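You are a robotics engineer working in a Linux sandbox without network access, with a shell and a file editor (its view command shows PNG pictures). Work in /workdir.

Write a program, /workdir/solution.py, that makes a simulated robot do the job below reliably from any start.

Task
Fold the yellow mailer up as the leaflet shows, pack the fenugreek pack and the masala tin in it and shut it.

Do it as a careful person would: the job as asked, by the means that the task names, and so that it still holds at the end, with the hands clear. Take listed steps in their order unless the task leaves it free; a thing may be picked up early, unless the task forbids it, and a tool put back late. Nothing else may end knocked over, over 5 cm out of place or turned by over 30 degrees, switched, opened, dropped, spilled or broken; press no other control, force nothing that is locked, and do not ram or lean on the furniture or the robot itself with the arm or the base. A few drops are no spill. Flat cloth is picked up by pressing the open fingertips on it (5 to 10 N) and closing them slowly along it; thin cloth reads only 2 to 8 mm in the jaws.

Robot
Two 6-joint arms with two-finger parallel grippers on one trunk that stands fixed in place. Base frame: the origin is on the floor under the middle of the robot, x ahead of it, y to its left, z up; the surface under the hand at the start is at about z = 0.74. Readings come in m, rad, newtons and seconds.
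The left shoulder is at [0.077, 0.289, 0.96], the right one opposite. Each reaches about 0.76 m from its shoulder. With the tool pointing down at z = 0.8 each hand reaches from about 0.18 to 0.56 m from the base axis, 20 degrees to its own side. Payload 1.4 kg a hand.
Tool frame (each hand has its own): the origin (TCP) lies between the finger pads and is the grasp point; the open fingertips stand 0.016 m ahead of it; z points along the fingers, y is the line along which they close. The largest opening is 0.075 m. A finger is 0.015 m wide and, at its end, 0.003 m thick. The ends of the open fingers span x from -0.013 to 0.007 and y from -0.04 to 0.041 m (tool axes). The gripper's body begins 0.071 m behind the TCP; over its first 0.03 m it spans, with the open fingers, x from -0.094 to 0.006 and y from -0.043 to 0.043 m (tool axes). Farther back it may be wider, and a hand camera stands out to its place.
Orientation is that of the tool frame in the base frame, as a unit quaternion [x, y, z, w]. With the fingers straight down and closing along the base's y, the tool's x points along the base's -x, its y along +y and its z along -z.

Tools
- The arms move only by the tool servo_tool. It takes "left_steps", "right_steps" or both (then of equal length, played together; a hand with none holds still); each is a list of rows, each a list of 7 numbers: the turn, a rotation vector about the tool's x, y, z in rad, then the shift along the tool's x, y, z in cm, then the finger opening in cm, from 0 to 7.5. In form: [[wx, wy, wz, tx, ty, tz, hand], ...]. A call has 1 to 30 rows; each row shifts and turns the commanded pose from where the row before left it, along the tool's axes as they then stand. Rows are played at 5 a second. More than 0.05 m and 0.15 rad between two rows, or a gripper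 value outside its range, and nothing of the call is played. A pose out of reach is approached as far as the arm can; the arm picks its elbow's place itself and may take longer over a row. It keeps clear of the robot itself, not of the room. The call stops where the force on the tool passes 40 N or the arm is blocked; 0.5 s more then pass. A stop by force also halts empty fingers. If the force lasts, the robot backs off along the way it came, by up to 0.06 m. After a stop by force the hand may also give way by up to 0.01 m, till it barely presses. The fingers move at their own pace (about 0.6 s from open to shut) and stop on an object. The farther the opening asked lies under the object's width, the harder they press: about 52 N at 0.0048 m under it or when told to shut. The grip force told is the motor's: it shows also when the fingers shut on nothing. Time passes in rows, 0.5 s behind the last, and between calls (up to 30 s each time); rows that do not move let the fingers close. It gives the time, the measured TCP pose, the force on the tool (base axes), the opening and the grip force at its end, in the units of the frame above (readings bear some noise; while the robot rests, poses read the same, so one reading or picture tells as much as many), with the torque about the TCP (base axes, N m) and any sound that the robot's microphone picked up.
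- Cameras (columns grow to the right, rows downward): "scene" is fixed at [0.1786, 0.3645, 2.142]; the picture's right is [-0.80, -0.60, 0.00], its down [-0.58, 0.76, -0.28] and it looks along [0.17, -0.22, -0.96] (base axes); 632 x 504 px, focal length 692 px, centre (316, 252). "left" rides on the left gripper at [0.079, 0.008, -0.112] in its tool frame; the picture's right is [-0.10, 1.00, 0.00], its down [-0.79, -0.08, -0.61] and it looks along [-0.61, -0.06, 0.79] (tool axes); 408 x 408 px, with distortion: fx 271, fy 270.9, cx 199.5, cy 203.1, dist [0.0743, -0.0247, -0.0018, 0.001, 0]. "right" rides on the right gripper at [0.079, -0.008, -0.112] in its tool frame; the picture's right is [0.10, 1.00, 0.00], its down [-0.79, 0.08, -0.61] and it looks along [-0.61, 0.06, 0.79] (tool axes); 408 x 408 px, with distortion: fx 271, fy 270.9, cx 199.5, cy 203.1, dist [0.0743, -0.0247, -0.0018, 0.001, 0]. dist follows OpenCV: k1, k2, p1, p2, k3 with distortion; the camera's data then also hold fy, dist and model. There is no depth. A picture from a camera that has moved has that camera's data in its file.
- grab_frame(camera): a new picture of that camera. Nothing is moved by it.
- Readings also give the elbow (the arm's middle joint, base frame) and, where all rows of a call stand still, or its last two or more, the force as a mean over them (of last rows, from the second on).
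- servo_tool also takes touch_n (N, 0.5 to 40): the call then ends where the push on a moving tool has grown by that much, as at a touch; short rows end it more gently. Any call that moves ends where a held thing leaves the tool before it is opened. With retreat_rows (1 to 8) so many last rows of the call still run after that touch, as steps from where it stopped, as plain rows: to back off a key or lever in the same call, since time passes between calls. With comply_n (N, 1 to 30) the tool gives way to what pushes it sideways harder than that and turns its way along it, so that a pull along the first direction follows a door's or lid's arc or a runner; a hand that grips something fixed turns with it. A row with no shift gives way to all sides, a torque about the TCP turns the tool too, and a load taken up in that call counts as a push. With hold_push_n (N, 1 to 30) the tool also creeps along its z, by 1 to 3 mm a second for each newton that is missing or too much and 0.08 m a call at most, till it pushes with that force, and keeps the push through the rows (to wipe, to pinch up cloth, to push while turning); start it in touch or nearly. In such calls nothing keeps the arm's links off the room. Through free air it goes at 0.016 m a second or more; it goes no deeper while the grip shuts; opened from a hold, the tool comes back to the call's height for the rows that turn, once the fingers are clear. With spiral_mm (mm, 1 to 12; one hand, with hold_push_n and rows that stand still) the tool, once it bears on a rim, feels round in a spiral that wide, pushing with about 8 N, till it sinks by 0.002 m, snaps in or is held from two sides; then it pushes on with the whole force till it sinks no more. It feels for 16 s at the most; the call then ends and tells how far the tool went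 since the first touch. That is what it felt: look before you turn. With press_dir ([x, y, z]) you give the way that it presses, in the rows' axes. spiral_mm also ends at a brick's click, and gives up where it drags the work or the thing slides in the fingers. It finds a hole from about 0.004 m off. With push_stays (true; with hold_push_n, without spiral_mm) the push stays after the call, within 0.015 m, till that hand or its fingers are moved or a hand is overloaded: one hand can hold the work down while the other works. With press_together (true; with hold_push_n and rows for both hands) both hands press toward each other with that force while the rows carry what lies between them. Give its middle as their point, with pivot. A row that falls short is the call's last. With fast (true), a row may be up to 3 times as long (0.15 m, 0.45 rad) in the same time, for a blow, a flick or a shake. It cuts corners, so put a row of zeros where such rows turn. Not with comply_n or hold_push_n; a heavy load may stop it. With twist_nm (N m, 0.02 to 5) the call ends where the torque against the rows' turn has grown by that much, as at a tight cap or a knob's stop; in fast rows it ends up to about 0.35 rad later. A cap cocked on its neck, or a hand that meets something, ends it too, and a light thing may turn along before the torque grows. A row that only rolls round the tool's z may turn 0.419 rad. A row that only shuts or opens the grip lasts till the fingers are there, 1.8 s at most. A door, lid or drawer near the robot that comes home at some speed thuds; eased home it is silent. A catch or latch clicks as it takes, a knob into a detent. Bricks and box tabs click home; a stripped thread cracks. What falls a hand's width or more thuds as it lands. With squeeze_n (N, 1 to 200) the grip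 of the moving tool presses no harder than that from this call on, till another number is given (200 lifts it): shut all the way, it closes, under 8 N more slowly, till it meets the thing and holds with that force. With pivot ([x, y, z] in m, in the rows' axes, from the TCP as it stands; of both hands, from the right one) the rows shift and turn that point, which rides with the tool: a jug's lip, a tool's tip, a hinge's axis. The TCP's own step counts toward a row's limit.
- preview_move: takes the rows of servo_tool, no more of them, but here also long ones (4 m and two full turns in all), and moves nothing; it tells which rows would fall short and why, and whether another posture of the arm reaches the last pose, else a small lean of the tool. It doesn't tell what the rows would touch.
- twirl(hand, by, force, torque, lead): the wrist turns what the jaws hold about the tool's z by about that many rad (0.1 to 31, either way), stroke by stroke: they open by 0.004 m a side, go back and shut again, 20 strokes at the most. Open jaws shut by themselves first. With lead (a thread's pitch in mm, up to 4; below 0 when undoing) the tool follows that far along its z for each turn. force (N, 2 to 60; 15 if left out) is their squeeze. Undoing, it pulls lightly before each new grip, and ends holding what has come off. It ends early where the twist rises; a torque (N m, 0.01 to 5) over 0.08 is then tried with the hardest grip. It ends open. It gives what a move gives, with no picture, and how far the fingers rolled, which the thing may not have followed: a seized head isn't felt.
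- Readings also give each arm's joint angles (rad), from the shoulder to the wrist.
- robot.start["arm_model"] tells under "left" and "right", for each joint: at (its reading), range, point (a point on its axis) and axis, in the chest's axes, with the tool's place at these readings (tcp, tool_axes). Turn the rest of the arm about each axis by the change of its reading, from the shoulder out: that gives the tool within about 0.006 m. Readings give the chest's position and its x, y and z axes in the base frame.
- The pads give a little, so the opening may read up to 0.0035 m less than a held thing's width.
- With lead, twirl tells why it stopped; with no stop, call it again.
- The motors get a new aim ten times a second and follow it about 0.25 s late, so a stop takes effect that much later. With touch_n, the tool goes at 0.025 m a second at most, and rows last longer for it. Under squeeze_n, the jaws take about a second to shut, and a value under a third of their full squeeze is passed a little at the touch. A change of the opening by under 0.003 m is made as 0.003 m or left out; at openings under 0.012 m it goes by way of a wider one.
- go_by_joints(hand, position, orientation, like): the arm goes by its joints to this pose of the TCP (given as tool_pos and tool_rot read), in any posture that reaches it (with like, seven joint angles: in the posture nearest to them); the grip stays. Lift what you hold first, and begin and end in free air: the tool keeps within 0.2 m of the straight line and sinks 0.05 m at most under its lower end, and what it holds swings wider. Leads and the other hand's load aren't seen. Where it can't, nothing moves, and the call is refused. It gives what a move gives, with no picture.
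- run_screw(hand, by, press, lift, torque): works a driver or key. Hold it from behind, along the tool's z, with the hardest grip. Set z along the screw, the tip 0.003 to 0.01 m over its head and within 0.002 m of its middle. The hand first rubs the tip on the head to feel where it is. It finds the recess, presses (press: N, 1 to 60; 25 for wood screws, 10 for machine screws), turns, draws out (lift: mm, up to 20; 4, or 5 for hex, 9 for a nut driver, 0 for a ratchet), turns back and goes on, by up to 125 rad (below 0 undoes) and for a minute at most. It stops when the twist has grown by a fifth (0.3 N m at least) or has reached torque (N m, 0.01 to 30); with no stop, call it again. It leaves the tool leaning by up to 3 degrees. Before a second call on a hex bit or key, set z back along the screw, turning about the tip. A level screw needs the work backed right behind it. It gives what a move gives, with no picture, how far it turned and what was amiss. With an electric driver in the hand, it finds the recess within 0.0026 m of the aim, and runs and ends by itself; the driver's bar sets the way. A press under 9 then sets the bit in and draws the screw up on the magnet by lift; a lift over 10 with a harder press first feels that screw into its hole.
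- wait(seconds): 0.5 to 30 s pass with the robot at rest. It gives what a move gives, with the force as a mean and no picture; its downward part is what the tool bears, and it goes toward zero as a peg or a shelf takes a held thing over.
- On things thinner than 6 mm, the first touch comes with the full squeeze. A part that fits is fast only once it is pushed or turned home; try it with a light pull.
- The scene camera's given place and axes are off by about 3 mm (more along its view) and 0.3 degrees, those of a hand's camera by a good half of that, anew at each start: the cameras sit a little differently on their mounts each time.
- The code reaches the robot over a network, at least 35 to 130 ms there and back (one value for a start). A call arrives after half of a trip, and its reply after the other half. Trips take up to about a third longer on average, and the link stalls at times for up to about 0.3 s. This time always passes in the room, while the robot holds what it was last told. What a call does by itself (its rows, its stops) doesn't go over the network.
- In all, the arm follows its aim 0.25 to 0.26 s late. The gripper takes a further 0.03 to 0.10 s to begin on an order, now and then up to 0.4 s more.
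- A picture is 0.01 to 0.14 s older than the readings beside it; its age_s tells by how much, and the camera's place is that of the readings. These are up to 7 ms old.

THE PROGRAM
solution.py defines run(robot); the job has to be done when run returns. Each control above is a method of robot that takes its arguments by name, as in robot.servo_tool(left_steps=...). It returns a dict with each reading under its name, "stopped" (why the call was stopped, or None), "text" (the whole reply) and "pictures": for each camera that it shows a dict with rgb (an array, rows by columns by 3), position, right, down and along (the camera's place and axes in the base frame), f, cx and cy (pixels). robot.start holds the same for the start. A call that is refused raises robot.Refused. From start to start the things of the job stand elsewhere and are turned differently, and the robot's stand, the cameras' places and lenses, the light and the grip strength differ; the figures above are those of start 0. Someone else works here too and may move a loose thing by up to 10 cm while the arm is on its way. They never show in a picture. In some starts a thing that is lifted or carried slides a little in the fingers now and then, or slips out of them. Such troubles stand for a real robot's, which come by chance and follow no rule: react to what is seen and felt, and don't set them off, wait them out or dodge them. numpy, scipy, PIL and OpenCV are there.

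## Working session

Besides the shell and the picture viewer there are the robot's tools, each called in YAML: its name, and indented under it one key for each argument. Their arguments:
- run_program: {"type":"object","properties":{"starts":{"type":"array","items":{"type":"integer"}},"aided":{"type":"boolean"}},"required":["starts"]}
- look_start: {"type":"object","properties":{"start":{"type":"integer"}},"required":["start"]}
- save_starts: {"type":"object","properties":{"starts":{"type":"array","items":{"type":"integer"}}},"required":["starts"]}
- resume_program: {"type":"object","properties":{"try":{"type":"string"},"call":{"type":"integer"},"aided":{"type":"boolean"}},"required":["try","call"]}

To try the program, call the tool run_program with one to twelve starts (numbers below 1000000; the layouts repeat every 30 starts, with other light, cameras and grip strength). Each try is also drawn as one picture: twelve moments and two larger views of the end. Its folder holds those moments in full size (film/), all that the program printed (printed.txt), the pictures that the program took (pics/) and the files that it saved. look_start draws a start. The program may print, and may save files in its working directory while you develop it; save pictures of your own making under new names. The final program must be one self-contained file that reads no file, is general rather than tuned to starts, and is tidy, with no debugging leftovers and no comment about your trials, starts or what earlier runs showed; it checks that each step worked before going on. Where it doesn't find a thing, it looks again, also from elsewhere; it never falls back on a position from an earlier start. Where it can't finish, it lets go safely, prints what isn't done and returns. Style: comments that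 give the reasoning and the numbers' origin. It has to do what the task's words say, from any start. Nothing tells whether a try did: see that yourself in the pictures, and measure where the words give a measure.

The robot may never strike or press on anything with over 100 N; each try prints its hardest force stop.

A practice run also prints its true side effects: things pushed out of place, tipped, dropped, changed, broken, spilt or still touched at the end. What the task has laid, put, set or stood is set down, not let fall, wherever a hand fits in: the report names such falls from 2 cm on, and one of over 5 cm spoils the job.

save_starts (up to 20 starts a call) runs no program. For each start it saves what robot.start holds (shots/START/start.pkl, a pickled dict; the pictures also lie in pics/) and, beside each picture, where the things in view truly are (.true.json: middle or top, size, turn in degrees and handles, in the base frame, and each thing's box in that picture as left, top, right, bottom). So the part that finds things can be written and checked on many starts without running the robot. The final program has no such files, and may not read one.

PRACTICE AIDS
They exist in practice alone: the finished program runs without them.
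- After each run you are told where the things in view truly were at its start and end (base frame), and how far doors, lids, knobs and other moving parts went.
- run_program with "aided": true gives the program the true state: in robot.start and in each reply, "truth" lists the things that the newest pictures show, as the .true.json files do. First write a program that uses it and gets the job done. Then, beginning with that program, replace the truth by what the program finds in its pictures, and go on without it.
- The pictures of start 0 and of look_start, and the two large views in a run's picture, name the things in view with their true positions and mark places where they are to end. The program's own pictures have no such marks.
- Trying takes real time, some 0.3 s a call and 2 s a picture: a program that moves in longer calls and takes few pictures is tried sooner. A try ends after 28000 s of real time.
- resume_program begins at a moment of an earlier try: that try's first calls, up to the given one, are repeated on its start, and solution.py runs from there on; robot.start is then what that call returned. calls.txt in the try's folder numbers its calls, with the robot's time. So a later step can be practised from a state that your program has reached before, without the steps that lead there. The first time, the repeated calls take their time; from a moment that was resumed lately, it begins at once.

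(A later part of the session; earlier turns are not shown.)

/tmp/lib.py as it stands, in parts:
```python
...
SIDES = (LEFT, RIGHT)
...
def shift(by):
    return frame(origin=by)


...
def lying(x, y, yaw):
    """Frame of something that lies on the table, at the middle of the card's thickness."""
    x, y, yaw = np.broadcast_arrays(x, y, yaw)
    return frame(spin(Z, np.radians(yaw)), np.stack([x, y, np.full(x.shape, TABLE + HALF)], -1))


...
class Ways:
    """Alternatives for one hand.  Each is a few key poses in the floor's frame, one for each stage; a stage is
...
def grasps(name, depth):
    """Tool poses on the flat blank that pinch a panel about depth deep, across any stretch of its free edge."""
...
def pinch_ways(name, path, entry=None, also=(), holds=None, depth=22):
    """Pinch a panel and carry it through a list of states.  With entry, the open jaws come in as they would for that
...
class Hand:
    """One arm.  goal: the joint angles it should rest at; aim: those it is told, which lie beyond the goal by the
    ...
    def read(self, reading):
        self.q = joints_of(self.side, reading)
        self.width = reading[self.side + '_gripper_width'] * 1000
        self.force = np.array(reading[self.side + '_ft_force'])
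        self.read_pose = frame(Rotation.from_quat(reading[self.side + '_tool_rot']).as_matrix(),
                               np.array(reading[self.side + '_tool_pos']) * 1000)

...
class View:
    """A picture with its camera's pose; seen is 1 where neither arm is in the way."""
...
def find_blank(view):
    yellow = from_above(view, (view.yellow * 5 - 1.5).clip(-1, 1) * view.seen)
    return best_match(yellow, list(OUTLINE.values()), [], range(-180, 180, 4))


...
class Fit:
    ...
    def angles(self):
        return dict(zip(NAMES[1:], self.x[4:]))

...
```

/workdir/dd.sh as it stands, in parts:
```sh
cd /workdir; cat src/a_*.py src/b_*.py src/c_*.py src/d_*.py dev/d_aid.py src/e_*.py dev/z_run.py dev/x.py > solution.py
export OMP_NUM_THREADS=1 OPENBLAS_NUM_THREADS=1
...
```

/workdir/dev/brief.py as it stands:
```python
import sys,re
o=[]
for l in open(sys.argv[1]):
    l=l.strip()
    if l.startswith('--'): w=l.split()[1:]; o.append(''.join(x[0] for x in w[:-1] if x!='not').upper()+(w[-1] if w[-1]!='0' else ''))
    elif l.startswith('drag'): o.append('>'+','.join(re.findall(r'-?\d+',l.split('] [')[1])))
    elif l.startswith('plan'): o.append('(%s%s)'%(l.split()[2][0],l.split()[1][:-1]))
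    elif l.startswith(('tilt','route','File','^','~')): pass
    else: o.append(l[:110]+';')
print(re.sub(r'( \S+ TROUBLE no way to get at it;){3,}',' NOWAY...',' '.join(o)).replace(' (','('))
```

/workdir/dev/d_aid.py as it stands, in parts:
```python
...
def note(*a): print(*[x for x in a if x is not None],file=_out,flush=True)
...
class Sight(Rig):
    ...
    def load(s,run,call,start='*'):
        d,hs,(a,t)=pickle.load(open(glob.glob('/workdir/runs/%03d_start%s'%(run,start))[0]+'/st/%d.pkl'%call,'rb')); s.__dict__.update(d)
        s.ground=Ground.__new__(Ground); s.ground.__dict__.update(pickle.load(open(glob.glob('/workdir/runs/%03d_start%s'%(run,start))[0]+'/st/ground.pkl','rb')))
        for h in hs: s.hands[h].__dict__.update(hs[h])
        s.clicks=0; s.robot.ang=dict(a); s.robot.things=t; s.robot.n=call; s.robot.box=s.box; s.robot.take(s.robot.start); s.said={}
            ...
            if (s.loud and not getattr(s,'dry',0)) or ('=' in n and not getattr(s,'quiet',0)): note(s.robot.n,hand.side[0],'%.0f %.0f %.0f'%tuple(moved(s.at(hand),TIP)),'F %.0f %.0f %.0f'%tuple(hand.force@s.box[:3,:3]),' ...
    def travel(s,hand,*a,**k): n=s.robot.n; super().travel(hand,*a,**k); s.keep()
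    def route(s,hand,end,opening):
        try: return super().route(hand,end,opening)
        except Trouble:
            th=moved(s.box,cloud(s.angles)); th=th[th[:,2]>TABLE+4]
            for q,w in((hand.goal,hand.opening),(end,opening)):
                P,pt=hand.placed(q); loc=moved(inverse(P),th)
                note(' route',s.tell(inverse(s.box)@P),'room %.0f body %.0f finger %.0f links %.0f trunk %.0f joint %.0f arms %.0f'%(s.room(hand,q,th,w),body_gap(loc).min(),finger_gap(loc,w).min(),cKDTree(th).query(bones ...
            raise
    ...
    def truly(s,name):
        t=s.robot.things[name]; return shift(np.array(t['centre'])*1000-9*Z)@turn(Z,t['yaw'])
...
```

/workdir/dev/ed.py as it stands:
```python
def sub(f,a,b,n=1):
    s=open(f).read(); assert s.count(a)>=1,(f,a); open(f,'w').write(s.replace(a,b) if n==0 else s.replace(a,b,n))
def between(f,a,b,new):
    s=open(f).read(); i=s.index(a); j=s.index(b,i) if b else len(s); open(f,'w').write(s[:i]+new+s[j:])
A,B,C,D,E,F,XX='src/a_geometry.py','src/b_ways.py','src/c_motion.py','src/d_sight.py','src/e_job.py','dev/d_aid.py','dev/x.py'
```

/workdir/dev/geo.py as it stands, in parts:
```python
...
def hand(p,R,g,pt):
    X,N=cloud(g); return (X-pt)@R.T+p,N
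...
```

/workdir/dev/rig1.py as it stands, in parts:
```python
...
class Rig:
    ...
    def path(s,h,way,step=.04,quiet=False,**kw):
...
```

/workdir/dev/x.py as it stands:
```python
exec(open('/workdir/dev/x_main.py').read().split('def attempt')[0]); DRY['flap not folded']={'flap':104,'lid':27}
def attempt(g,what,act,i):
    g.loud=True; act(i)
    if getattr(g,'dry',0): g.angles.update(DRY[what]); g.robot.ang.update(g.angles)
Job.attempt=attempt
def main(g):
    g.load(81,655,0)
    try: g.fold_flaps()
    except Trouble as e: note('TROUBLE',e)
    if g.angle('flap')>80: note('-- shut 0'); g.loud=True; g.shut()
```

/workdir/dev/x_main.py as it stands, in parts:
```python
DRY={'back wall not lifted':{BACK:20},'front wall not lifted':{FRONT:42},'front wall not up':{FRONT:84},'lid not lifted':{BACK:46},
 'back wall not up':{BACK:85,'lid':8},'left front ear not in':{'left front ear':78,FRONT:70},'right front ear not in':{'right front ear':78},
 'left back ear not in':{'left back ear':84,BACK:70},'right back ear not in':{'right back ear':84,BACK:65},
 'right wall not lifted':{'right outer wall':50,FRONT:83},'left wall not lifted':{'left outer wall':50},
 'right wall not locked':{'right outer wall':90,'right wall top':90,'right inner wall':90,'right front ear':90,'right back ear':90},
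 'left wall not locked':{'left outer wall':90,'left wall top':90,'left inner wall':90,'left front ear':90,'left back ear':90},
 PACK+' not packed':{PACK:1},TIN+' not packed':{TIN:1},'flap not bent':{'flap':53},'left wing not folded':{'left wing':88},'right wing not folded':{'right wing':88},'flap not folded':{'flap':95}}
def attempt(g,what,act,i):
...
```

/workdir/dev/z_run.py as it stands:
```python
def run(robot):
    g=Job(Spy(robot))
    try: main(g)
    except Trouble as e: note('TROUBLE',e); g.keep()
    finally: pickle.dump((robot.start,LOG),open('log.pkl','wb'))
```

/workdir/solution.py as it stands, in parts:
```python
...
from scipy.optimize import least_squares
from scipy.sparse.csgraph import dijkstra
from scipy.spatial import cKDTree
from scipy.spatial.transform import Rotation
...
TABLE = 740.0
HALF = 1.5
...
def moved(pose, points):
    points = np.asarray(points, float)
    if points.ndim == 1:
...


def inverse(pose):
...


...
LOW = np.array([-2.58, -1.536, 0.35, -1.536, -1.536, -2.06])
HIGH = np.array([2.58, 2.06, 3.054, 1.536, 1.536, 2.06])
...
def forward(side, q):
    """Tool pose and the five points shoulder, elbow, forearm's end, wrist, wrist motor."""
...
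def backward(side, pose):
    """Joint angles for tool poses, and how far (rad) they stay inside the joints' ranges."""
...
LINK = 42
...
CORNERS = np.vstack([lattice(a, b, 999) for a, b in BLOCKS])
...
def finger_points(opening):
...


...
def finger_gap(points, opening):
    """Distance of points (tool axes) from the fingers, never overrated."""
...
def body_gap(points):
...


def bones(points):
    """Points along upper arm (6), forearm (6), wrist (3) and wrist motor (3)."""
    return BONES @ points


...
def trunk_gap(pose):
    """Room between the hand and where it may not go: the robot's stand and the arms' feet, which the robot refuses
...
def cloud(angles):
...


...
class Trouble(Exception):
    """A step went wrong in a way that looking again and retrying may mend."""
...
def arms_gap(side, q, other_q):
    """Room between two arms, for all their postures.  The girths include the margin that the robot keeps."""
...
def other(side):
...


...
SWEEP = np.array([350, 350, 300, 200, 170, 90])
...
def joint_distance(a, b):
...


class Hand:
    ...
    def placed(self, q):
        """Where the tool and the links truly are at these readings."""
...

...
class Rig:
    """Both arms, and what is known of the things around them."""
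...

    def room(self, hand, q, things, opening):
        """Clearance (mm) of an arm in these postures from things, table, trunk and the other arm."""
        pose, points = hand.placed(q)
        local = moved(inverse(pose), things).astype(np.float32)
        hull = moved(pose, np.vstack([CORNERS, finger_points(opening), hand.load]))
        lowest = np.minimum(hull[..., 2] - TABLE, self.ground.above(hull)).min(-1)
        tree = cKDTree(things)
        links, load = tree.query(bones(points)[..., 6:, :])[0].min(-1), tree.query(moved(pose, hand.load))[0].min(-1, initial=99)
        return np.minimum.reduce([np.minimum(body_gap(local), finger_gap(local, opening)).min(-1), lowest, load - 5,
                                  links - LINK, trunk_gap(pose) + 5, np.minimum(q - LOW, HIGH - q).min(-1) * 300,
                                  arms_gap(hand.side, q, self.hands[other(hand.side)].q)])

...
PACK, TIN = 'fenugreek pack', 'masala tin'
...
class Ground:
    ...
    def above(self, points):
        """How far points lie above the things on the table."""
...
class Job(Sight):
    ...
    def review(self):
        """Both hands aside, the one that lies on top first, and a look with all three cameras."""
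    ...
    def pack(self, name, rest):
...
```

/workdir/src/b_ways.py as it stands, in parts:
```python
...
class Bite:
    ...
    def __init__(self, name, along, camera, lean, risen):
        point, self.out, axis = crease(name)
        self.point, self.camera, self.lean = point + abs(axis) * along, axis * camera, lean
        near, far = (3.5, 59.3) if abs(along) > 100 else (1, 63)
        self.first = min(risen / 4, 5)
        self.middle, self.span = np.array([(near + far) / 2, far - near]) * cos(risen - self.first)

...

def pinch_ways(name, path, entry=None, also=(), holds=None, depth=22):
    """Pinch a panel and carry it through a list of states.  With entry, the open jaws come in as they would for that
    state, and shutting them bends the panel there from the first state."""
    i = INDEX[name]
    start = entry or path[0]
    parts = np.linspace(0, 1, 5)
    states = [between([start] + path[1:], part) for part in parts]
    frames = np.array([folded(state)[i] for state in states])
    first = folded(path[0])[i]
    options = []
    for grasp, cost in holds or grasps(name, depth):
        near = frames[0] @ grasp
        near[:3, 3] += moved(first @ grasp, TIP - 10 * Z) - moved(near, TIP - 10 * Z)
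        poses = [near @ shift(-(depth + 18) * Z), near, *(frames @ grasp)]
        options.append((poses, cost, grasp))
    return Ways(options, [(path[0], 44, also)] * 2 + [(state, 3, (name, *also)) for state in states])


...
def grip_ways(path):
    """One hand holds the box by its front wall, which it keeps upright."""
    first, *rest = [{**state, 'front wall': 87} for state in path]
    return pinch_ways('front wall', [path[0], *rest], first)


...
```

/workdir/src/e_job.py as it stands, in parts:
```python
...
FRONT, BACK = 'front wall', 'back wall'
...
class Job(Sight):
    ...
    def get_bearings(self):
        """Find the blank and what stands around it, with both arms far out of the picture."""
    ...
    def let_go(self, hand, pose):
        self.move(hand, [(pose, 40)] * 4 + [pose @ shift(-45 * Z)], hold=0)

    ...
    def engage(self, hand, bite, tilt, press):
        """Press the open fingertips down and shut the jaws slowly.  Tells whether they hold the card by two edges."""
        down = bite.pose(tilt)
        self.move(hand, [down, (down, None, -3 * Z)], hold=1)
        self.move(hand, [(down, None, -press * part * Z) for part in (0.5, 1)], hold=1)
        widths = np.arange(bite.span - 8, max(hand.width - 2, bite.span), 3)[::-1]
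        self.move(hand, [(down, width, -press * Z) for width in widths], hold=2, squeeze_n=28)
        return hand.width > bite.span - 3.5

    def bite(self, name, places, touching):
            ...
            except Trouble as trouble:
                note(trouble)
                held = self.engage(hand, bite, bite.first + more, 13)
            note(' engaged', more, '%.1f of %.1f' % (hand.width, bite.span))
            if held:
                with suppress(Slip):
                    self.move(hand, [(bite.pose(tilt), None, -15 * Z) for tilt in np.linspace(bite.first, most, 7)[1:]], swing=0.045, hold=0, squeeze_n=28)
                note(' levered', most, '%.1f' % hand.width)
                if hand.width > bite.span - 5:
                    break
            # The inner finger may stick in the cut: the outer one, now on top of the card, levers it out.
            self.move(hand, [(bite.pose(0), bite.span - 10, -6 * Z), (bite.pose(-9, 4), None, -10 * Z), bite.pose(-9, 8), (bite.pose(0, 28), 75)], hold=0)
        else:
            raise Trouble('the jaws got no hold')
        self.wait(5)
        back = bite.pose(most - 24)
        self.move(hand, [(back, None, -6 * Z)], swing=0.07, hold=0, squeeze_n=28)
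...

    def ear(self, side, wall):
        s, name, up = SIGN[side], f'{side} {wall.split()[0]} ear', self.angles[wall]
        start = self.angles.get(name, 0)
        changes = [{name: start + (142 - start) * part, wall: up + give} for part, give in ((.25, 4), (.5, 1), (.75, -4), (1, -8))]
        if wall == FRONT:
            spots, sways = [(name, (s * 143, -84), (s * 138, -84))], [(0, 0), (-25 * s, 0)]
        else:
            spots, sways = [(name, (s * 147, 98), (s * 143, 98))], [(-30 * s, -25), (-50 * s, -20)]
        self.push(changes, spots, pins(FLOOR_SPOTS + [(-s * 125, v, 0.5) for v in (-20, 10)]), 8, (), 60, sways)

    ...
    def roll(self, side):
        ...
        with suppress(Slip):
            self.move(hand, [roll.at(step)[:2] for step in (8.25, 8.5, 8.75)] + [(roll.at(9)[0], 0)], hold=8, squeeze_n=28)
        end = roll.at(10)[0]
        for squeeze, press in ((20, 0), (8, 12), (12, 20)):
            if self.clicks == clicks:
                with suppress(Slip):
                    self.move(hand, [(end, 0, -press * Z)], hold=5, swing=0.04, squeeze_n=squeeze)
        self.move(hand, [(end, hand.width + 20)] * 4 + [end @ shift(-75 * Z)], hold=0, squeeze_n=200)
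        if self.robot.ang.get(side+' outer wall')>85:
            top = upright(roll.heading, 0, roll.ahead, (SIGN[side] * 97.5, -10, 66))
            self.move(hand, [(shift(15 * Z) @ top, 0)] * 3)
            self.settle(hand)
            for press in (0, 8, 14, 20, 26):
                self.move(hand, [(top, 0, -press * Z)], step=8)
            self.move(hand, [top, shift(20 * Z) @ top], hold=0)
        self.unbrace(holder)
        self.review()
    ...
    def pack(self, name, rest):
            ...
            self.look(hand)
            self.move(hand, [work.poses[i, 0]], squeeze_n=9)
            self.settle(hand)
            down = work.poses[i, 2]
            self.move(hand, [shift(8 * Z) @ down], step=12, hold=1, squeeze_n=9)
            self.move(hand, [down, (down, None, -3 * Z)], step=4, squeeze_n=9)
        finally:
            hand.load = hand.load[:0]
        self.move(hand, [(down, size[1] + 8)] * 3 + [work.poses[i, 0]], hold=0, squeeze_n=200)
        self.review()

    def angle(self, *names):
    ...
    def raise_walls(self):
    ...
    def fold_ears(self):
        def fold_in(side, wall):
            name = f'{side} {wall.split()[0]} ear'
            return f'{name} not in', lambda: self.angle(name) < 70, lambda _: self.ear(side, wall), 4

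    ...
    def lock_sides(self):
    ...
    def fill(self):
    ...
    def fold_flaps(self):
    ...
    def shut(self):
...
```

View /workdir/v/a.png

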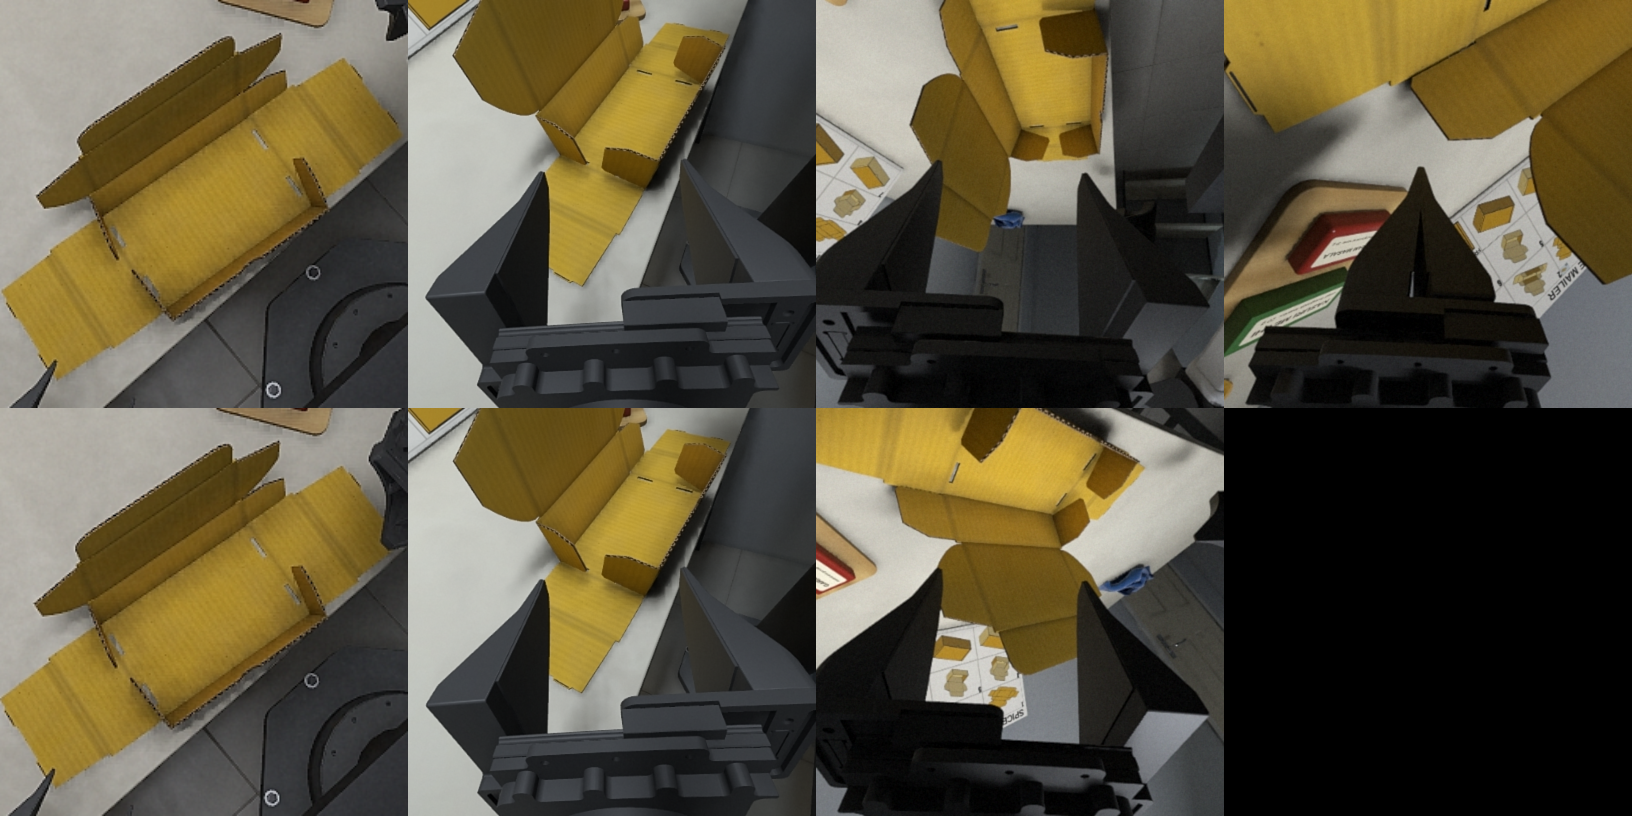

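```bash
cd /workdir; python3 - <<'E'
exec(open('dev/ed.py').read())
sub(E,"def ear(self, side, wall):","def ear(self, side, wall, inward):")
sub(E,"[(name, (s * 143, -84), (s * 138, -84))]","[(name, (s * (143 - inward), -84), (s * (138 - inward), -84))]")
sub(E,"[(name, (s * 147, 98), (s * 143, 98))]","[(name, (s * (145 - inward), 98), (s * (142 - inward), 98))]")
sub(E,"lambda _: self.ear(side, wall), 4","lambda attempt: self.ear(side, wall, 5 * attempt), 4")
sub(E,"""        widths = np.arange(bite.span - 8, max(hand.width - 2, bite.span), 3)[::-1]""","""        widths = np.arange(bite.span - bite.slack - 4.5, max(hand.width - 2, bite.span), 3)[::-1]""")
sub(E,"return hand.width > bite.span - 3.5","return hand.width > bite.span - bite.slack")
sub(E,"if hand.width > bite.span - 5:","if hand.width > bite.span - bite.slack - 1.5:")
sub(B,"near, far = (3.5, 59.3) if abs(along) > 100 else (1, 63)","near, far, self.slack = (3.5, 59.3, 3.5) if abs(along) > 100 else (1, 63, 9)")
sub(E,"if self.robot.ang.get(side+' outer wall')>85:","if self.clicks > clicks:")
sub(E,"[(down, size[1] + 8)] * 3 + [work.poses[i, 0]], hold=0","[(down, size[1] + 8)] * 3 + [shift(15 * Z) @ work.poses[i, 0]], hold=0")
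sub(E,"[(pose, 40)] * 4 + [pose @ shift(-45 * Z)]","[(pose, 26)] * 4 + [pose @ shift(-45 * Z)]")
sub(B,"""    return Ways(options, [(path[0], 44, also)] * 2 + [(state, 3, (name, *also)) for state in states])""",
"""    return Ways(options, [(path[0], 44, also)] * 2 + [(state, 3, (name, *also)) for state in states[:-1]] + [(states[-1], leave, (name, *also))])""")
sub(B,"def pinch_ways(name, path, entry=None, also=(), holds=None, depth=22):","def pinch_ways(name, path, entry=None, also=(), leave=3, depth=22):")
sub(B,"for grasp, cost in holds or grasps(name, depth):","for grasp, cost in grasps(name, depth):")
sub(B,"return pinch_ways('front wall', [path[0], *rest], first)","return pinch_ways('front wall', [path[0], *rest], first, leave=30)")
s=open('dev/x_main.py').read()
s=s.replace("'flap not folded':{'flap':95}","'flap not folded':{'flap':104,'lid':27}").replace("'left outer wall':90,'left wall top':90","BACK:89,FRONT:89,'left outer wall':90,'left wall top':90")
s=s[:s.index('def attempt')]+'''def attempt(g,what,act,i):
    g.loud=g.verbose or 'locked' in what or 'flap not folded' in what
    act(i)
    if getattr(g,'dry',0): g.angles.update(DRY[what]); g.robot.ang.update(g.angles)
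Job.attempt=attempt; Job.verbose=False
def closing(g):
    try: g.fold_flaps()
    except Trouble as e: note('TROUBLE',e)
    if g.angle('flap')>80: note('-- shut 0'); g.loud=True; g.shut()
def main(g):
    g.loud=False
    if g.robot.start['t']>100: return resumed(g)
    g.get_bearings()
    if getattr(g,'dry',0): g.box=lying(*find_blank(View(g.robot.start['pictures']['scene'],[Hand(h,g.robot.start) for h in SIDES]))[1])
    g.raise_walls(); g.fold_ears(); g.lock_sides(); g.fill(); closing(g)
'''
open('dev/x_main.py','w').write(s)
open('dev/x.py','w').write('''exec(open('/workdir/dev/x_main.py').read())
def resumed(g):
    g.load(81,655,0); g.verbose=True; closing(g)
''')
E
cat dd.sh; time sh dd.sh 1 2 2>&1 | tail -30 | cut -c1-110
```

```text
cd /workdir; cat src/a_*.py src/b_*.py src/c_*.py src/d_*.py dev/d_aid.py src/e_*.py dev/z_run.py dev/x.py > solution.py
export OMP_NUM_THREADS=1 OPENBLAS_NUM_THREADS=1
echo "$@" | tr ' ' '\n' | xargs -P2 -I{} sh -c 'python3 dev/dry.py {} > /tmp/dry_{}.txt 2>&1'
for s in "$@"; do echo "#$s $(python3 dev/brief.py /tmp/dry_$s.txt)"; done
#1 Traceback(most recent call last):; try: G['main'](g); ok='dry ok'; self.work_off((PACK + ' not packed', lam
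#2 BWL(l1.9)(l1.2) engaged -0.5 53.8 of 55.8; levered 62 53.8; LL(r1.4) FWL(l1.7)(l1.7) engaged -0.5 53.8 of 5
real	2m20.240s
user	4m16.886s
sys	0m2.274s
```

```bash
cd /workdir; tail -12 /tmp/dry_1.txt | cut -c1-170; head -12 /tmp/dry_1.txt | cut -c1-170; python3 dev/brief.py /tmp/dry_2.txt
```

```text
plan 1.12 right room 4 [0 -8 45 h0 l12,-0]
 holds 54.0
 route [256 270 70 h-114 l-5,-11] room 41 body 115 finger 208 links 224 trunk 253 joint 192 arms 378
 route [-0 -8 85 h0 l12,0] room 22 body 23 finger 22 links 34 trunk 143 joint 104 arms 66
TROUBLE no free way for the right arm
-- fenugreek pack not packed 2
plan 1.12 right room 4 [0 -8 45 h0 l12,-0]
 holds 54.0
 route [256 270 70 h-114 l-5,-11] room 41 body 115 finger 208 links 224 trunk 253 joint 192 arms 378
 route [-0 -8 85 h0 l12,0] room 22 body 23 finger 22 links 34 trunk 143 joint 104 arms 66
TROUBLE no free way for the right arm
TROUBLE fenugreek pack not packed 771 s sim, 122 s cpu
Traceback (most recent call last):
  File "/workdir/dev/dry.py", line 15, in <module>
    try: G['main'](g); ok='dry ok'
         ~~~~~~~~~^^^
  File "<string>", line 22, in main
  File "/workdir/solution.py", line 1865, in fill
    self.work_off((PACK + ' not packed', lambda: not self.packed(PACK), lambda _: self.pack(PACK, HALF), 3))
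    ~~~~~~~~~~~~~^^^^^^^^^^^^^^^^^^^^^^^^^^^^^^^^^^^^^^^^^^^^^^^^^^^^^^^^^^^^^^^^^^^^^^^^^^^^^^^^^^^^^^^^^^^
  File "/workdir/solution.py", line 1804, in work_off
    raise Trouble(due[0][0])
<run_path>.Trouble: fenugreek pack not packed

BWL(l1.9)(l1.2) engaged -0.5 53.8 of 55.8; levered 62 53.8; LL(r1.4) FWL(l1.7)(l1.7) engaged -0.5 53.8 of 55.8; levered 42 53.8; FWU >400,200,-105(r1.6) BWU(r1.4) LFEI(l1.3) LBEI >400,160,-95(l0.3) RFEI >420,240,-95(r1.6) RBEI(r-0.2) RWL >400,280,-95(r1.9) LWL >380,200,-85(l1.8) RWL >420,160,-75(r0.1) nudge('flap',(78, 265)) [78 148 186 h-83 l65,-20]; LWL >420,160,-95(l1.1) nudge('left wing',(-134, 195)) [-134 51 133 h0 l-0,-10]; FPP >380,160,-115(r0.9) holds 54.0; MTP >320,40,-125(r2.0) holds 54.0; RWF >380,160,-135(r0.8) LWF >360,160,-105(l1.3) FB >460,200,-125(r0.9) FF >440,240,-135(l1.4) S(l1.6) dry ok 1177 s sim, 140 s cpu;
```

```bash
cd /workdir; cat > /tmp/x1.py <<'E'
exec(open('/workdir/dev/x_main.py').read())
def main(g):
    g.get_bearings(); g.box=lying(*find_blank(View(g.robot.start['pictures']['scene'],[Hand(h,g.robot.start) for h in SIDES]))[1])
    for k in list(DRY)[:13]: g.angles.update(DRY[k])
    g.robot.ang.update(g.angles); g.box=lying(420,160,-95); g.review()
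    old=Rig.room
    def room(s,hand,q,things,opening):
        r=old(s,hand,q,things,opening)
        if len(hand.load): CNT.append(float(r))
        return r
    Rig.room=room
    try: g.pack(PACK,HALF)
    finally: note(len(CNT),np.percentile(CNT,(10,30,50,70,90)),g.truly(PACK)[:3,3],g.box[:3,3])
CNT=[]
E
cat src/a_*.py src/b_*.py src/c_*.py src/d_*.py dev/d_aid.py src/e_*.py dev/z_run.py /tmp/x1.py > solution.py; python3 dev/dry.py 1 2>&1 | tail -8 | cut -c1-170; grep -B6 -m1 " route" /tmp/dry_1.txt
```

```text
drag [420. 160. -95.] [ 320.   40. -115.]
plan 0.80 right room 3 [0 -8 45 h0 l-0,-0]
 holds 54.0
 route [166 273 73 h-114 l-5,2] room 41 body 108 finger 201 links 215 trunk 261 joint 87 arms 390
 route [-0 -8 85 h0 l0,-0] room 8 body 8 finger 11 links 14 trunk 113 joint 116 arms 63
2582 [-18.6   3.6  40.8  69.4  94. ] [ 497. -226.  749.] [320.   40.  741.5]
TROUBLE no free way for the right arm 52 s sim, 12 s cpu
plan 1.10 left room 10 [74 -65 76 h3 l45,-2] [-184 -28 69 h-67 l-37,-31]
nudge ('left wing', (-134, 195)) [-134 51 133 h0 l-0,-10]
-- fenugreek pack not packed 0
drag [440. 160. -85.] [ 360.  120. -115.]
plan 1.12 right room 4 [0 -8 45 h0 l12,-0]
 holds 54.0
 route [256 270 70 h-114 l-5,-11] room 41 body 115 finger 208 links 224 trunk 253 joint 192 arms 378
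```

```bash
cd /workdir; python3 - <<'E'
exec(open('dev/ed.py').read())
between(C,"    def room(self, hand, q, things, opening):","    def travel(",'''    def room(self, hand, q, things, openings):
        """Clearance (mm) of an arm in these postures from things (a tree of points), table, trunk and the other arm."""
        pose, points = hand.placed(q)
        local = moved(inverse(pose), things.data).astype(np.float32)
        hull = moved(pose, np.vstack([CORNERS, finger_points(openings.max()), hand.load]))
        lowest = np.minimum(hull[..., 2] - TABLE, self.ground.above(hull)).min(-1)
        links, load = things.query(bones(points)[:, 6:])[0].min(-1), things.query(moved(pose, hand.load))[0].min(-1, initial=99)
        return np.minimum.reduce([np.minimum(body_gap(local), finger_gap(local, openings[:, None])).min(-1), lowest, load - 5,
                                  links - LINK, trunk_gap(pose) + 5, np.minimum(q - LOW, HIGH - q).min(-1) * 300,
                                  arms_gap(hand.side, q, self.hands[other(hand.side)].q)])

    def route(self, hand, end, opening):
        """Straight legs in joint space to a posture.  Trees of legs grow from both ends till they meet, first toward
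        postures that back off from the ends, then at random.  The room asked for grows from what there is at the
        ends to 20 mm, or to less where no such way turns up."""
        things = moved(self.box, cloud(self.angles))
        things = cKDTree(np.vstack([things[things[:, 2] > TABLE + 4], (0, 0, 0)]))
        ends = np.array([hand.goal, end])
        least = np.r_[[self.room(hand, q[None], things, np.array([width]))[0] for q, width in zip(ends, (hand.opening, opening))]]

        def advance(a, b, wanted):
            """The free postures on the leg from a to b, and whether they are all of it."""
            q = np.linspace(a, b, int(joint_distance(a, b) / 20) + 2)[1:]
            far = joint_distance(q[:, None], ends)
            asked = np.minimum(wanted, (np.minimum(least * wanted / 28, least - 4) + wanted / 200 * far).min(-1))
            widths = np.interp(far[:, 0] / (far.sum(1) + 1e-6), (0.3, 0.7), (hand.opening, opening))
            for first in range(0, len(q), 8):
                some = slice(first, first + 8)
                tight = self.room(hand, q[some], things, widths[some]) < asked[some]
                if tight.any():
                    return list(q[:max(first + tight.argmax() - 1, 0)]), False
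            return list(q), True

        def grow(tree, target, wanted):
            way = min(tree, key=lambda way: joint_distance(way[-1], target))
            more, there = advance(way[-1], target, wanted)
            tree += [way + more] * bool(more)
            return way + more, there

        def shortened(way, wanted):
            legs, at = [], 0
            while at < len(way) - 1:
                at = next((i for i in range(len(way) - 1, at + 1, -2) if advance(way[at], way[i], wanted)[1]), at + 1)
                legs.append(way[at])
            return legs

        poses, trees = forward(hand.side, ends)[0], [[[q]] for q in ends]
        vias = backward(hand.side, np.concatenate([poses] + [backed for far in (50, 110) for backed in
                                                             (poses @ shift(-far * Z), shift(far * Z) @ poses)]))[0]
        for i in range(1200):
            wanted, side = (20, 12, 7, 7)[i // 300], i % 2
            via = vias[i] if i < len(vias) else ends[0] + (end - ends[0]) * self.random.random() + self.random.normal(0, 60 + i % 300, 6) / SWEEP
            way = grow(trees[side], via, wanted)[0]
            rest, there = grow(trees[1 - side], way[-1], wanted)
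            if there:
                return shortened((way + rest[-2::-1])[::1 - 2 * side], wanted)
        raise Trouble(f'no free way for the {hand.side} arm')

''')
sub(A,"from scipy.sparse.csgraph import dijkstra\n","")
sub(F,"s.room(hand,q,th,w)","s.room(hand,q[None],cKDTree(th),np.array([w]))[0]")
sub(F,"        try: return super().route(hand,end,opening)\n","""        try:
            t=__import__('time').process_time(); w=super().route(hand,end,opening); t=__import__('time').process_time()-t
            if t>2 or len(w)>4: note(' route legs',len(w),'%.1f s'%t)
            return w
""")
sub('/tmp/x1.py',"CNT.append(float(r))","CNT.extend(r)")
E
cat src/a_*.py src/b_*.py src/c_*.py src/d_*.py dev/d_aid.py src/e_*.py dev/z_run.py /tmp/x1.py > solution.py; python3 dev/dry.py 1 2>&1 | tail -8 | cut -c1-170
```

```text
drag [420. 160. -95.] [ 320.   40. -115.]
plan 0.80 right room 3 [0 -8 45 h0 l-0,-0]
 holds 54.0
1904 [-27.3 -16.7  -6.5   7.8  44.6] [ 497. -226.  749.] [320.   40.  741.5]
dry ok 84 s sim, 8 s cpu
```

```bash
cd /workdir; time sh dd.sh 1 4 2>&1 | tail -30 | cut -c1-900
```

```text
#1 BWL(l1.9)(l1.9) engaged -0.5 53.8 of 55.8; levered 62 53.8; LL(l0.2) FWL(l1.9)(l1.9) engaged -0.5 53.8 of 55.8; levered 42 53.8; FWU >400,200,-105(r1.6) BWU(r1.4) LFEI(l1.3) LBEI >360,120,-105(l0.5) RFEI >420,160,-95(r1.6) RBEI(r-0.2) RWL(r1.9) LWL(l1.6) RWL >440,160,-85(r0.1) nudge('flap',(78, 265)) [78 148 186 h-66 l58,-20]; LWL(l1.1) nudge('left wing',(-134, 195)) [-134 51 133 h0 l-0,-10]; FPP >360,120,-115(r1.1) holds 54.0; MTP(r1.7) holds 54.0; RWF >380,160,-135(r0.8) LWF >360,160,-105(l1.3) FB >480,200,-125(r1.0) FF >440,240,-135(l1.4) S(l1.6) dry ok 1102 s sim, 114 s cpu;
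#4 BWL(l1.9)(l1.9) engaged -0.5 53.8 of 55.8; levered 62 53.8; LL >380,120,-76(l0.4) FWL >420,160,-76(l1.4)(l1.4) engaged -0.5 53.8 of 55.8; levered 42 53.8; FWU >420,200,-105(r1.7) BWU(r1.4) LFEI(l1.1) LBEI >420,160,-95(l0.3) RFEI(r1.6) RBEI(r-0.0) RWL(r1.9) LWL(l1.6) RWL >440,160,-85(r0.1) nudge('flap',(78, 265)) [78 148 186 h-66 l58,-20]; LWL(l1.1) nudge('left wing',(-134, 195)) [-134 51 133 h0 l-0,-10]; FPP >420,120,-125(r1.0) holds 54.0; MTP(r1.5) holds 54.0; RWF >420,200,-135(r0.8) LWF >400,200,-95(l1.3) FB(r0.6) FF >400,160,-65(l1.5) S(l1.6) dry ok 1100 s sim, 102 s cpu;
real	1m54.963s
user	3m33.328s
sys	0m2.823s
```

resume_program:
  try: "081_start0"
  call: 655
  aided: true

```text
start 0: the program ran to its end; ended at 1804 s after 77 calls; force stops 1, the hardest at 40 N; side effects: none; picture: runs/082_start0/film.png
truly, at the start (base frame, m): yellow mailer middle [0.398, 0.166, 0.741], turned -63.0 degrees; fenugreek pack middle [0.498, -0.222, 0.758], turned -40.0 degrees; yellow mailer inside top [0.402, 0.168, 0.743], turned -63.0 degrees; masala tin middle [0.438, -0.294, 0.758], turned -40.0 degrees; yellow mailer front wall middle [0.316, 0.124, 0.741], turned to 0.0 degrees (shut 90.0, open 0.0); yellow mailer right front ear middle [0.374, 0.011, 0.741], turned to -0.0 degrees (shut 90.0, open 0.0); yellow mailer left front ear middle [0.259, 0.238, 0.741], turned to -0.0 degrees (shut 90.0, open 0.0); yellow mailer right outer wall middle [0.459, 0.046, 0.741], turned to 0.0 degrees (shut 90.0, open 0.0); yellow mailer left outer wall middle [0.338, 0.287, 0.741], turned to 0.0 degrees (shut 90.0, open 0.0); yellow mailer back wall middle [0.482, 0.208, 0.741], turned to -0.0 degrees (shut 90.0, open 0.0); yellow mailer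 right wall top middle [0.475, 0.015, 0.741], turned to 0.0 degrees (shut 90.0, open 0.0); yellow mailer left wall top middle [0.322, 0.318, 0.741], turned to 0.0 degrees (shut 90.0, open 0.0); yellow mailer right inner wall middle [0.491, -0.016, 0.741], turned to 0.0 degrees (shut 90.0, open 0.0); yellow mailer right back ear middle [0.538, 0.094, 0.741], turned to 0.0 degrees (shut 90.0, open 0.0); yellow mailer left inner wall middle [0.306, 0.348, 0.741], turned to 0.0 degrees (shut 90.0, open 0.0); yellow mailer left back ear middle [0.423, 0.321, 0.741], turned to 0.0 degrees (shut 90.0, open 0.0)
truly, at the end (base frame, m): yellow mailer middle [0.621, 0.244, 0.741], turned -107.0 degrees; fenugreek pack middle [0.602, 0.249, 0.752], turned 70.0 degrees; yellow mailer inside top [0.624, 0.243, 0.743], turned -107.0 degrees; masala tin middle [0.602, 0.254, 0.77], turned 73.0 degrees; yellow mailer right lid wing middle [0.605, 0.15, 0.849], turned to 83.2 degrees (shut 90.0, open 0.0); yellow mailer right wall top middle [0.592, 0.148, 0.805], turned to 87.7 degrees (shut 90.0, open 0.0); yellow mailer right outer wall middle [0.591, 0.145, 0.773], turned to 89.6 degrees (shut 90.0, open 0.0); yellow mailer right inner wall middle [0.593, 0.152, 0.774], turned to 91.7 degrees (shut 90.0, open 0.0); yellow mailer tuck flap middle [0.601, 0.25, 0.915], turned to 56.1 degrees (shut 90.0, open 0.0); yellow mailer front wall middle [0.561, 0.262, 0.773], turned to 89.4 degrees (shut 90.0, open 0.0); yellow mailer left front ear middle [0.617, 0.35, 0.772], turned to 89.5 degrees (shut 90.0, open 0.0); yellow mailer lid middle [0.653, 0.234, 0.858], turned to 25.4 degrees (shut 90.0, open 0.0); yellow mailer left lid wing middle [0.66, 0.331, 0.849], turned to 84.7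 degrees (shut 90.0, open 0.0); yellow mailer left wall top middle [0.65, 0.34, 0.804], turned to 93.5 degrees (shut 90.0, open 0.0); yellow mailer left inner wall middle [0.649, 0.336, 0.773], turned to 85.8 degrees (shut 90.0, open 0.0); yellow mailer left outer wall middle [0.651, 0.343, 0.773], turned to 89.6 degrees (shut 90.0, open 0.0)
truly, parts that move: yellow mailer front wall turns from 90 (shut) to 0 (open) degrees: 0 at the start, 0 to 91.2 on the way, 89.4 at the end; yellow mailer right front ear turns from 90 (shut) to 0 (open) degrees: -0 at the start, -0 to 90.1 on the way, 89.5 at the end; yellow mailer left front ear turns from 90 (shut) to 0 (open) degrees: -0 at the start, -0 to 90 on the way, 89.5 at the end; yellow mailer right outer wall turns from 90 (shut) to 0 (open) degrees: 0 at the start, 0 to 90.4 on the way, 89.6 at the end; yellow mailer left outer wall turns from 90 (shut) to 0 (open) degrees: 0 at the start, 0 to 90.4 on the way, 89.6 at the end; yellow mailer back wall turns from 90 (shut) to 0 (open) degrees: -0 at the start, -0 to 91.2 on the way, 90.9 at the end; yellow mailer right wall top turns from 90 (shut) to 0 (open) degrees: 0 at the start, 0 to 93.7 on the way, 87.7 at the end; yellow mailer left wall top turns from 90 (shut) to 0 (open) degrees: 0 at the start, 0 to 97.8 on the way, 93.5 at the end
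```

run_program:
  starts: [1,2,3,4,6,7,9,12,14,17]
  aided: true

```text
start 1: the program ran to its end; ended at 1045 s after 487 calls; force stops 4, the hardest at 40 N; side effects: none; picture: runs/083_start1/film.png
truly, at the start (base frame, m): yellow mailer middle [0.367, 0.189, 0.741], turned -80.0 degrees; fenugreek pack middle [0.497, -0.226, 0.758], turned 131.0 degrees; yellow mailer inside top [0.371, 0.19, 0.743], turned -80.0 degrees; masala tin middle [0.567, -0.164, 0.758], turned 131.0 degrees; yellow mailer front wall middle [0.276, 0.172, 0.741], turned to 0.0 degrees (shut 90.0, open 0.0); yellow mailer right front ear middle [0.3, 0.047, 0.741], turned to -0.0 degrees (shut 90.0, open 0.0); yellow mailer left front ear middle [0.254, 0.298, 0.741], turned to -0.0 degrees (shut 90.0, open 0.0); yellow mailer right outer wall middle [0.391, 0.056, 0.741], turned to 0.0 degrees (shut 90.0, open 0.0); yellow mailer left outer wall middle [0.343, 0.322, 0.741], turned to 0.0 degrees (shut 90.0, open 0.0); yellow mailer back wall middle [0.459, 0.206, 0.741], turned to -0.0 degrees (shut 90.0, open 0.0); yellow mailer right wall top middle [0.398, 0.022, 0.741], turned to 0.0 degrees (shut 90.0, open 0.0); yellow t-shirt middle [0.583, -0.441, 0.772], its own corners (two of the hem, then the upper outer ends) [[0.504, -0.445, 0.741], [0.576, -0.437, 0.741], [0.632, -0.539, 0.741], [0.528, -0.364, 0.741]], the middle of its top edge [0.667, -0.464, 0.745], 21% lying open; yellow mailer left wall top middle [0.337, 0.356, 0.741], turned to 0.0 degrees (shut 90.0, open 0.0); yellow mailer right inner wall middle [0.404, -0.012, 0.741], turned to 0.0 degrees (shut 90.0, open 0.0); yellow mailer right back ear middle [0.48, 0.08, 0.741],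 turned to 0.0 degrees (shut 90.0, open 0.0); yellow mailer left back ear middle [0.435, 0.331, 0.741], turned to 0.0 degrees (shut 90.0, open 0.0)
truly, at the end (base frame, m): yellow mailer middle [0.438, 0.118, 0.741], turned -84.0 degrees; fenugreek pack middle [0.497, -0.226, 0.758], turned 131.0 degrees; yellow mailer inside top [0.442, 0.118, 0.743], turned -84.0 degrees; masala tin middle [0.567, -0.164, 0.758], turned 131.0 degrees; yellow mailer right inner wall middle [0.454, -0.034, 0.792], turned to 59.3 degrees (shut 90.0, open 0.0); yellow mailer right lid wing middle [0.534, 0.012, 0.863], turned to 1.2 degrees (shut 90.0, open 0.0); yellow mailer right wall top middle [0.455, -0.047, 0.762], turned to 42.8 degrees (shut 90.0, open 0.0); bamboo board middle [0.532, -0.195, 0.744], turned 131.0 degrees; yellow mailer right outer wall middle [0.452, -0.015, 0.75], turned to 15.9 degrees (shut 90.0, open 0.0); yellow mailer right front ear middle [0.41, 0.005, 0.775], turned to 69.7 degrees (shut 90.0, open 0.0); yellow mailer right back ear middle [0.489, 0.019, 0.776], turned to 82.3 degrees (shut 90.0, open 0.0); yellow mailer left inner wall middle [0.422, 0.272, 0.789], turned to 69.8 degrees (shut 90.0, open 0.0); yellow mailer left front ear middle [0.39, 0.207, 0.775], turned to 103.3 degrees (shut 90.0, open 0.0); yellow mailer left lid wing middle [0.511, 0.241, 0.863], turned to -0.0 degrees (shut 90.0, open 0.0); yellow mailer left wall top middle [0.421, 0.284, 0.759], turned to 33.1 degrees (shut 90.0, open 0.0); yellow mailer front wall middle [0.373, 0.111, 0.773], turned to 83.2 degrees (shut 90.0, open 0.0)
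truly, parts that move: yellow mailer front wall turns from 90 (shut) to 0 (open) degrees: 0 at the start, -0.5 to 139.1 on the way, 83.2 at the end; yellow mailer right front ear turns from 90 (shut) to 0 (open) degrees: -0 at the start, -6.6 to 139.2 on the way, 69.7 at the end; yellow mailer left front ear turns from 90 (shut) to 0 (open) degrees: -0 at the start, -6.6 to 172 on the way, 103.3 at the end; yellow mailer right outer wall turns from 90 (shut) to 0 (open) degrees: 0 at the start, -4.6 to 90.4 on the way, 15.9 at the end; yellow mailer left outer wall turns from 90 (shut) to 0 (open) degrees: 0 at the start, 0 to 90.9 on the way, 13.7 at the end; yellow mailer back wall turns from 90 (shut) to 0 (open) degrees: -0 at the start, -0 to 101.3 on the way, 78.6 at the end; yellow mailer right wall top turns from 90 (shut) to 0 (open) degrees: 0 at the start, 0 to 76.4 on the way, 42.8 at the end; yellow mailer left wall top turns from 90 (shut) to 0 (open) degrees: 0 at the start, 0 to 67.4 on the way, 33.1 at the end

start 2: the program ran to its end; ended at 1274 s after 553 calls; force stops 1, the hardest at 40 N; side effects: none; picture: runs/083_start2/film.png
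truly, at the start (base frame, m): yellow mailer middle [0.307, 0.238, 0.741], turned -115.0 degrees; fenugreek pack middle [0.392, -0.155, 0.758], turned 115.0 degrees; yellow mailer inside top [0.311, 0.236, 0.743], turned -115.0 degrees; masala tin middle [0.477, -0.115, 0.758], turned 115.0 degrees; yellow mailer back wall middle [0.392, 0.198, 0.741], turned to -0.0 degrees (shut 90.0, open 0.0); yellow mailer left outer wall middle [0.364, 0.36, 0.741], turned to 0.0 degrees (shut 90.0, open 0.0); yellow mailer left back ear middle [0.444, 0.315, 0.741], turned to 0.0 degrees (shut 90.0, open 0.0); yellow mailer front wall middle [0.223, 0.277, 0.741], turned to 0.0 degrees (shut 90.0, open 0.0); yellow mailer left wall top middle [0.379, 0.392, 0.741], turned to 0.0 degrees (shut 90.0, open 0.0); yellow mailer left front ear middle [0.278, 0.392, 0.741], turned to -0.0 degrees (shut 90.0, open 0.0); yellow mailer lid middle [0.474, 0.16, 0.741], turned to -0.0 degrees (shut 90.0, open 0.0); yellow mailer right outer wall middle [0.25, 0.116, 0.741], turned to 0.0 degrees (shut 90.0, open 0.0); yellow mailer left inner wall middle [0.394, 0.423, 0.741], turned to 0.0 degrees (shut 90.0, open 0.0); yellow mailer right back ear middle [0.336, 0.084, 0.741], turned to 0.0 degrees (shut 90.0, open 0.0); yellow mailer left lid wing middle [0.524, 0.264, 0.741], turned to 0.0 degrees (shut 90.0, open 0.0); yellow mailer right front ear middle [0.17, 0.161, 0.741], turned to -0.0 degrees (shut 90.0, open 0.0)
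truly, at the end (base frame, m): yellow mailer middle [0.392, 0.198, 0.741], turned -112.0 degrees; fenugreek pack middle [0.392, -0.155, 0.758], turned 115.0 degrees; yellow mailer inside top [0.395, 0.197, 0.743], turned -112.0 degrees; masala tin middle [0.477, -0.115, 0.758], turned 115.0 degrees; yellow mailer right inner wall middle [0.333, 0.054, 0.787], turned to 70.9 degrees (shut 90.0, open 0.0); yellow mailer left front ear middle [0.393, 0.302, 0.774], turned to 95.4 degrees (shut 90.0, open 0.0); yellow mailer right front ear middle [0.312, 0.109, 0.774], turned to 63.1 degrees (shut 90.0, open 0.0); yellow mailer right lid wing middle [0.44, 0.054, 0.86], turned to 5.5 degrees (shut 90.0, open 0.0); yellow mailer left wall top middle [0.453, 0.35, 0.764], turned to 70.0 degrees (shut 90.0, open 0.0); yellow mailer right wall top middle [0.329, 0.043, 0.758], turned to 34.6 degrees (shut 90.0, open 0.0); yellow mailer left inner wall middle [0.442, 0.322, 0.759], turned to 108.4 degrees (shut 90.0, open 0.0); yellow mailer right back ear middle [0.394, 0.084, 0.779], turned to 79.6 degrees (shut 90.0, open 0.0); yellow mailer left outer wall middle [0.442, 0.322, 0.751], turned to 17.9 degrees (shut 90.0, open 0.0); yellow mailer right outer wall middle [0.341, 0.074, 0.748], turned to 12.3 degrees (shut 90.0, open 0.0); yellow mailer front wall middle [0.332, 0.222, 0.773], turned to 83.9 degrees (shut 90.0, open 0.0); yellow mailer tuck flap middle [0.51, 0.15, 0.942], turned to 0.4 degrees (shut 90.0, open 0.0)
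truly, parts that move: yellow mailer back wall turns from 90 (shut) to 0 (open) degrees: -0 at the start, -0 to 97 on the way, 71.4 at the end; yellow mailer left outer wall turns from 90 (shut) to 0 (open) degrees: 0 at the start, 0 to 90.4 on the way, 17.9 at the end; yellow mailer left back ear turns from 90 (shut) to 0 (open) degrees: 0 at the start, -5.7 to 139.4 on the way, 86.1 at the end; yellow mailer front wall turns from 90 (shut) to 0 (open) degrees: 0 at the start, 0 to 140.2 on the way, 83.9 at the end; yellow mailer left wall top turns from 90 (shut) to 0 (open) degrees: 0 at the start, 0 to 79.4 on the way, 70 at the end; yellow mailer left front ear turns from 90 (shut) to 0 (open) degrees: -0 at the start, -8.3 to 168.5 on the way, 95.4 at the end; yellow mailer lid turns from 90 (shut) to 0 (open) degrees: -0 at the start, -0.8 to 4.7 on the way, 0.4 at the end; yellow mailer right outer wall turns from 90 (shut) to 0 (open) degrees: 0 at the start, 0 to 90.4 on the way, 12.3 at the end

start 3: the program ran to its end; ended at 925 s after 403 calls; force stops 1, the hardest at 40 N; side effects: none; picture: runs/083_start3/film.png
truly, at the start (base frame, m): yellow mailer middle [0.4, 0.069, 0.741], turned -68.0 degrees; fenugreek pack middle [0.519, -0.301, 0.758], turned 84.0 degrees; yellow mailer inside top [0.404, 0.071, 0.743], turned -68.0 degrees; masala tin middle [0.612, -0.311, 0.758], turned 84.0 degrees; yellow mailer front wall middle [0.314, 0.035, 0.741], turned to 0.0 degrees (shut 90.0, open 0.0); yellow mailer left front ear middle [0.267, 0.153, 0.741], turned to -0.0 degrees (shut 90.0, open 0.0); yellow mailer left outer wall middle [0.349, 0.195, 0.741], turned to 0.0 degrees (shut 90.0, open 0.0); yellow mailer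 right front ear middle [0.362, -0.083, 0.741], turned to -0.0 degrees (shut 90.0, open 0.0); yellow mailer left wall top middle [0.336, 0.227, 0.741], turned to 0.0 degrees (shut 90.0, open 0.0); yellow mailer back wall middle [0.486, 0.104, 0.741], turned to -0.0 degrees (shut 90.0, open 0.0); yellow mailer right outer wall middle [0.45, -0.056, 0.741], turned to 0.0 degrees (shut 90.0, open 0.0); yellow mailer left inner wall middle [0.324, 0.259, 0.741], turned to 0.0 degrees (shut 90.0, open 0.0); yellow mailer left back ear middle [0.437, 0.222, 0.741], turned to 0.0 degrees (shut 90.0, open 0.0); yellow mailer right wall top middle [0.463, -0.088, 0.741], turned to 0.0 degrees (shut 90.0, open 0.0); yellow mailer right back ear middle [0.532, -0.015, 0.741], turned to 0.0 degrees (shut 90.0, open 0.0); yellow mailer right inner wall middle [0.476, -0.12, 0.741], turned to 0.0 degrees (shut 90.0, open 0.0)
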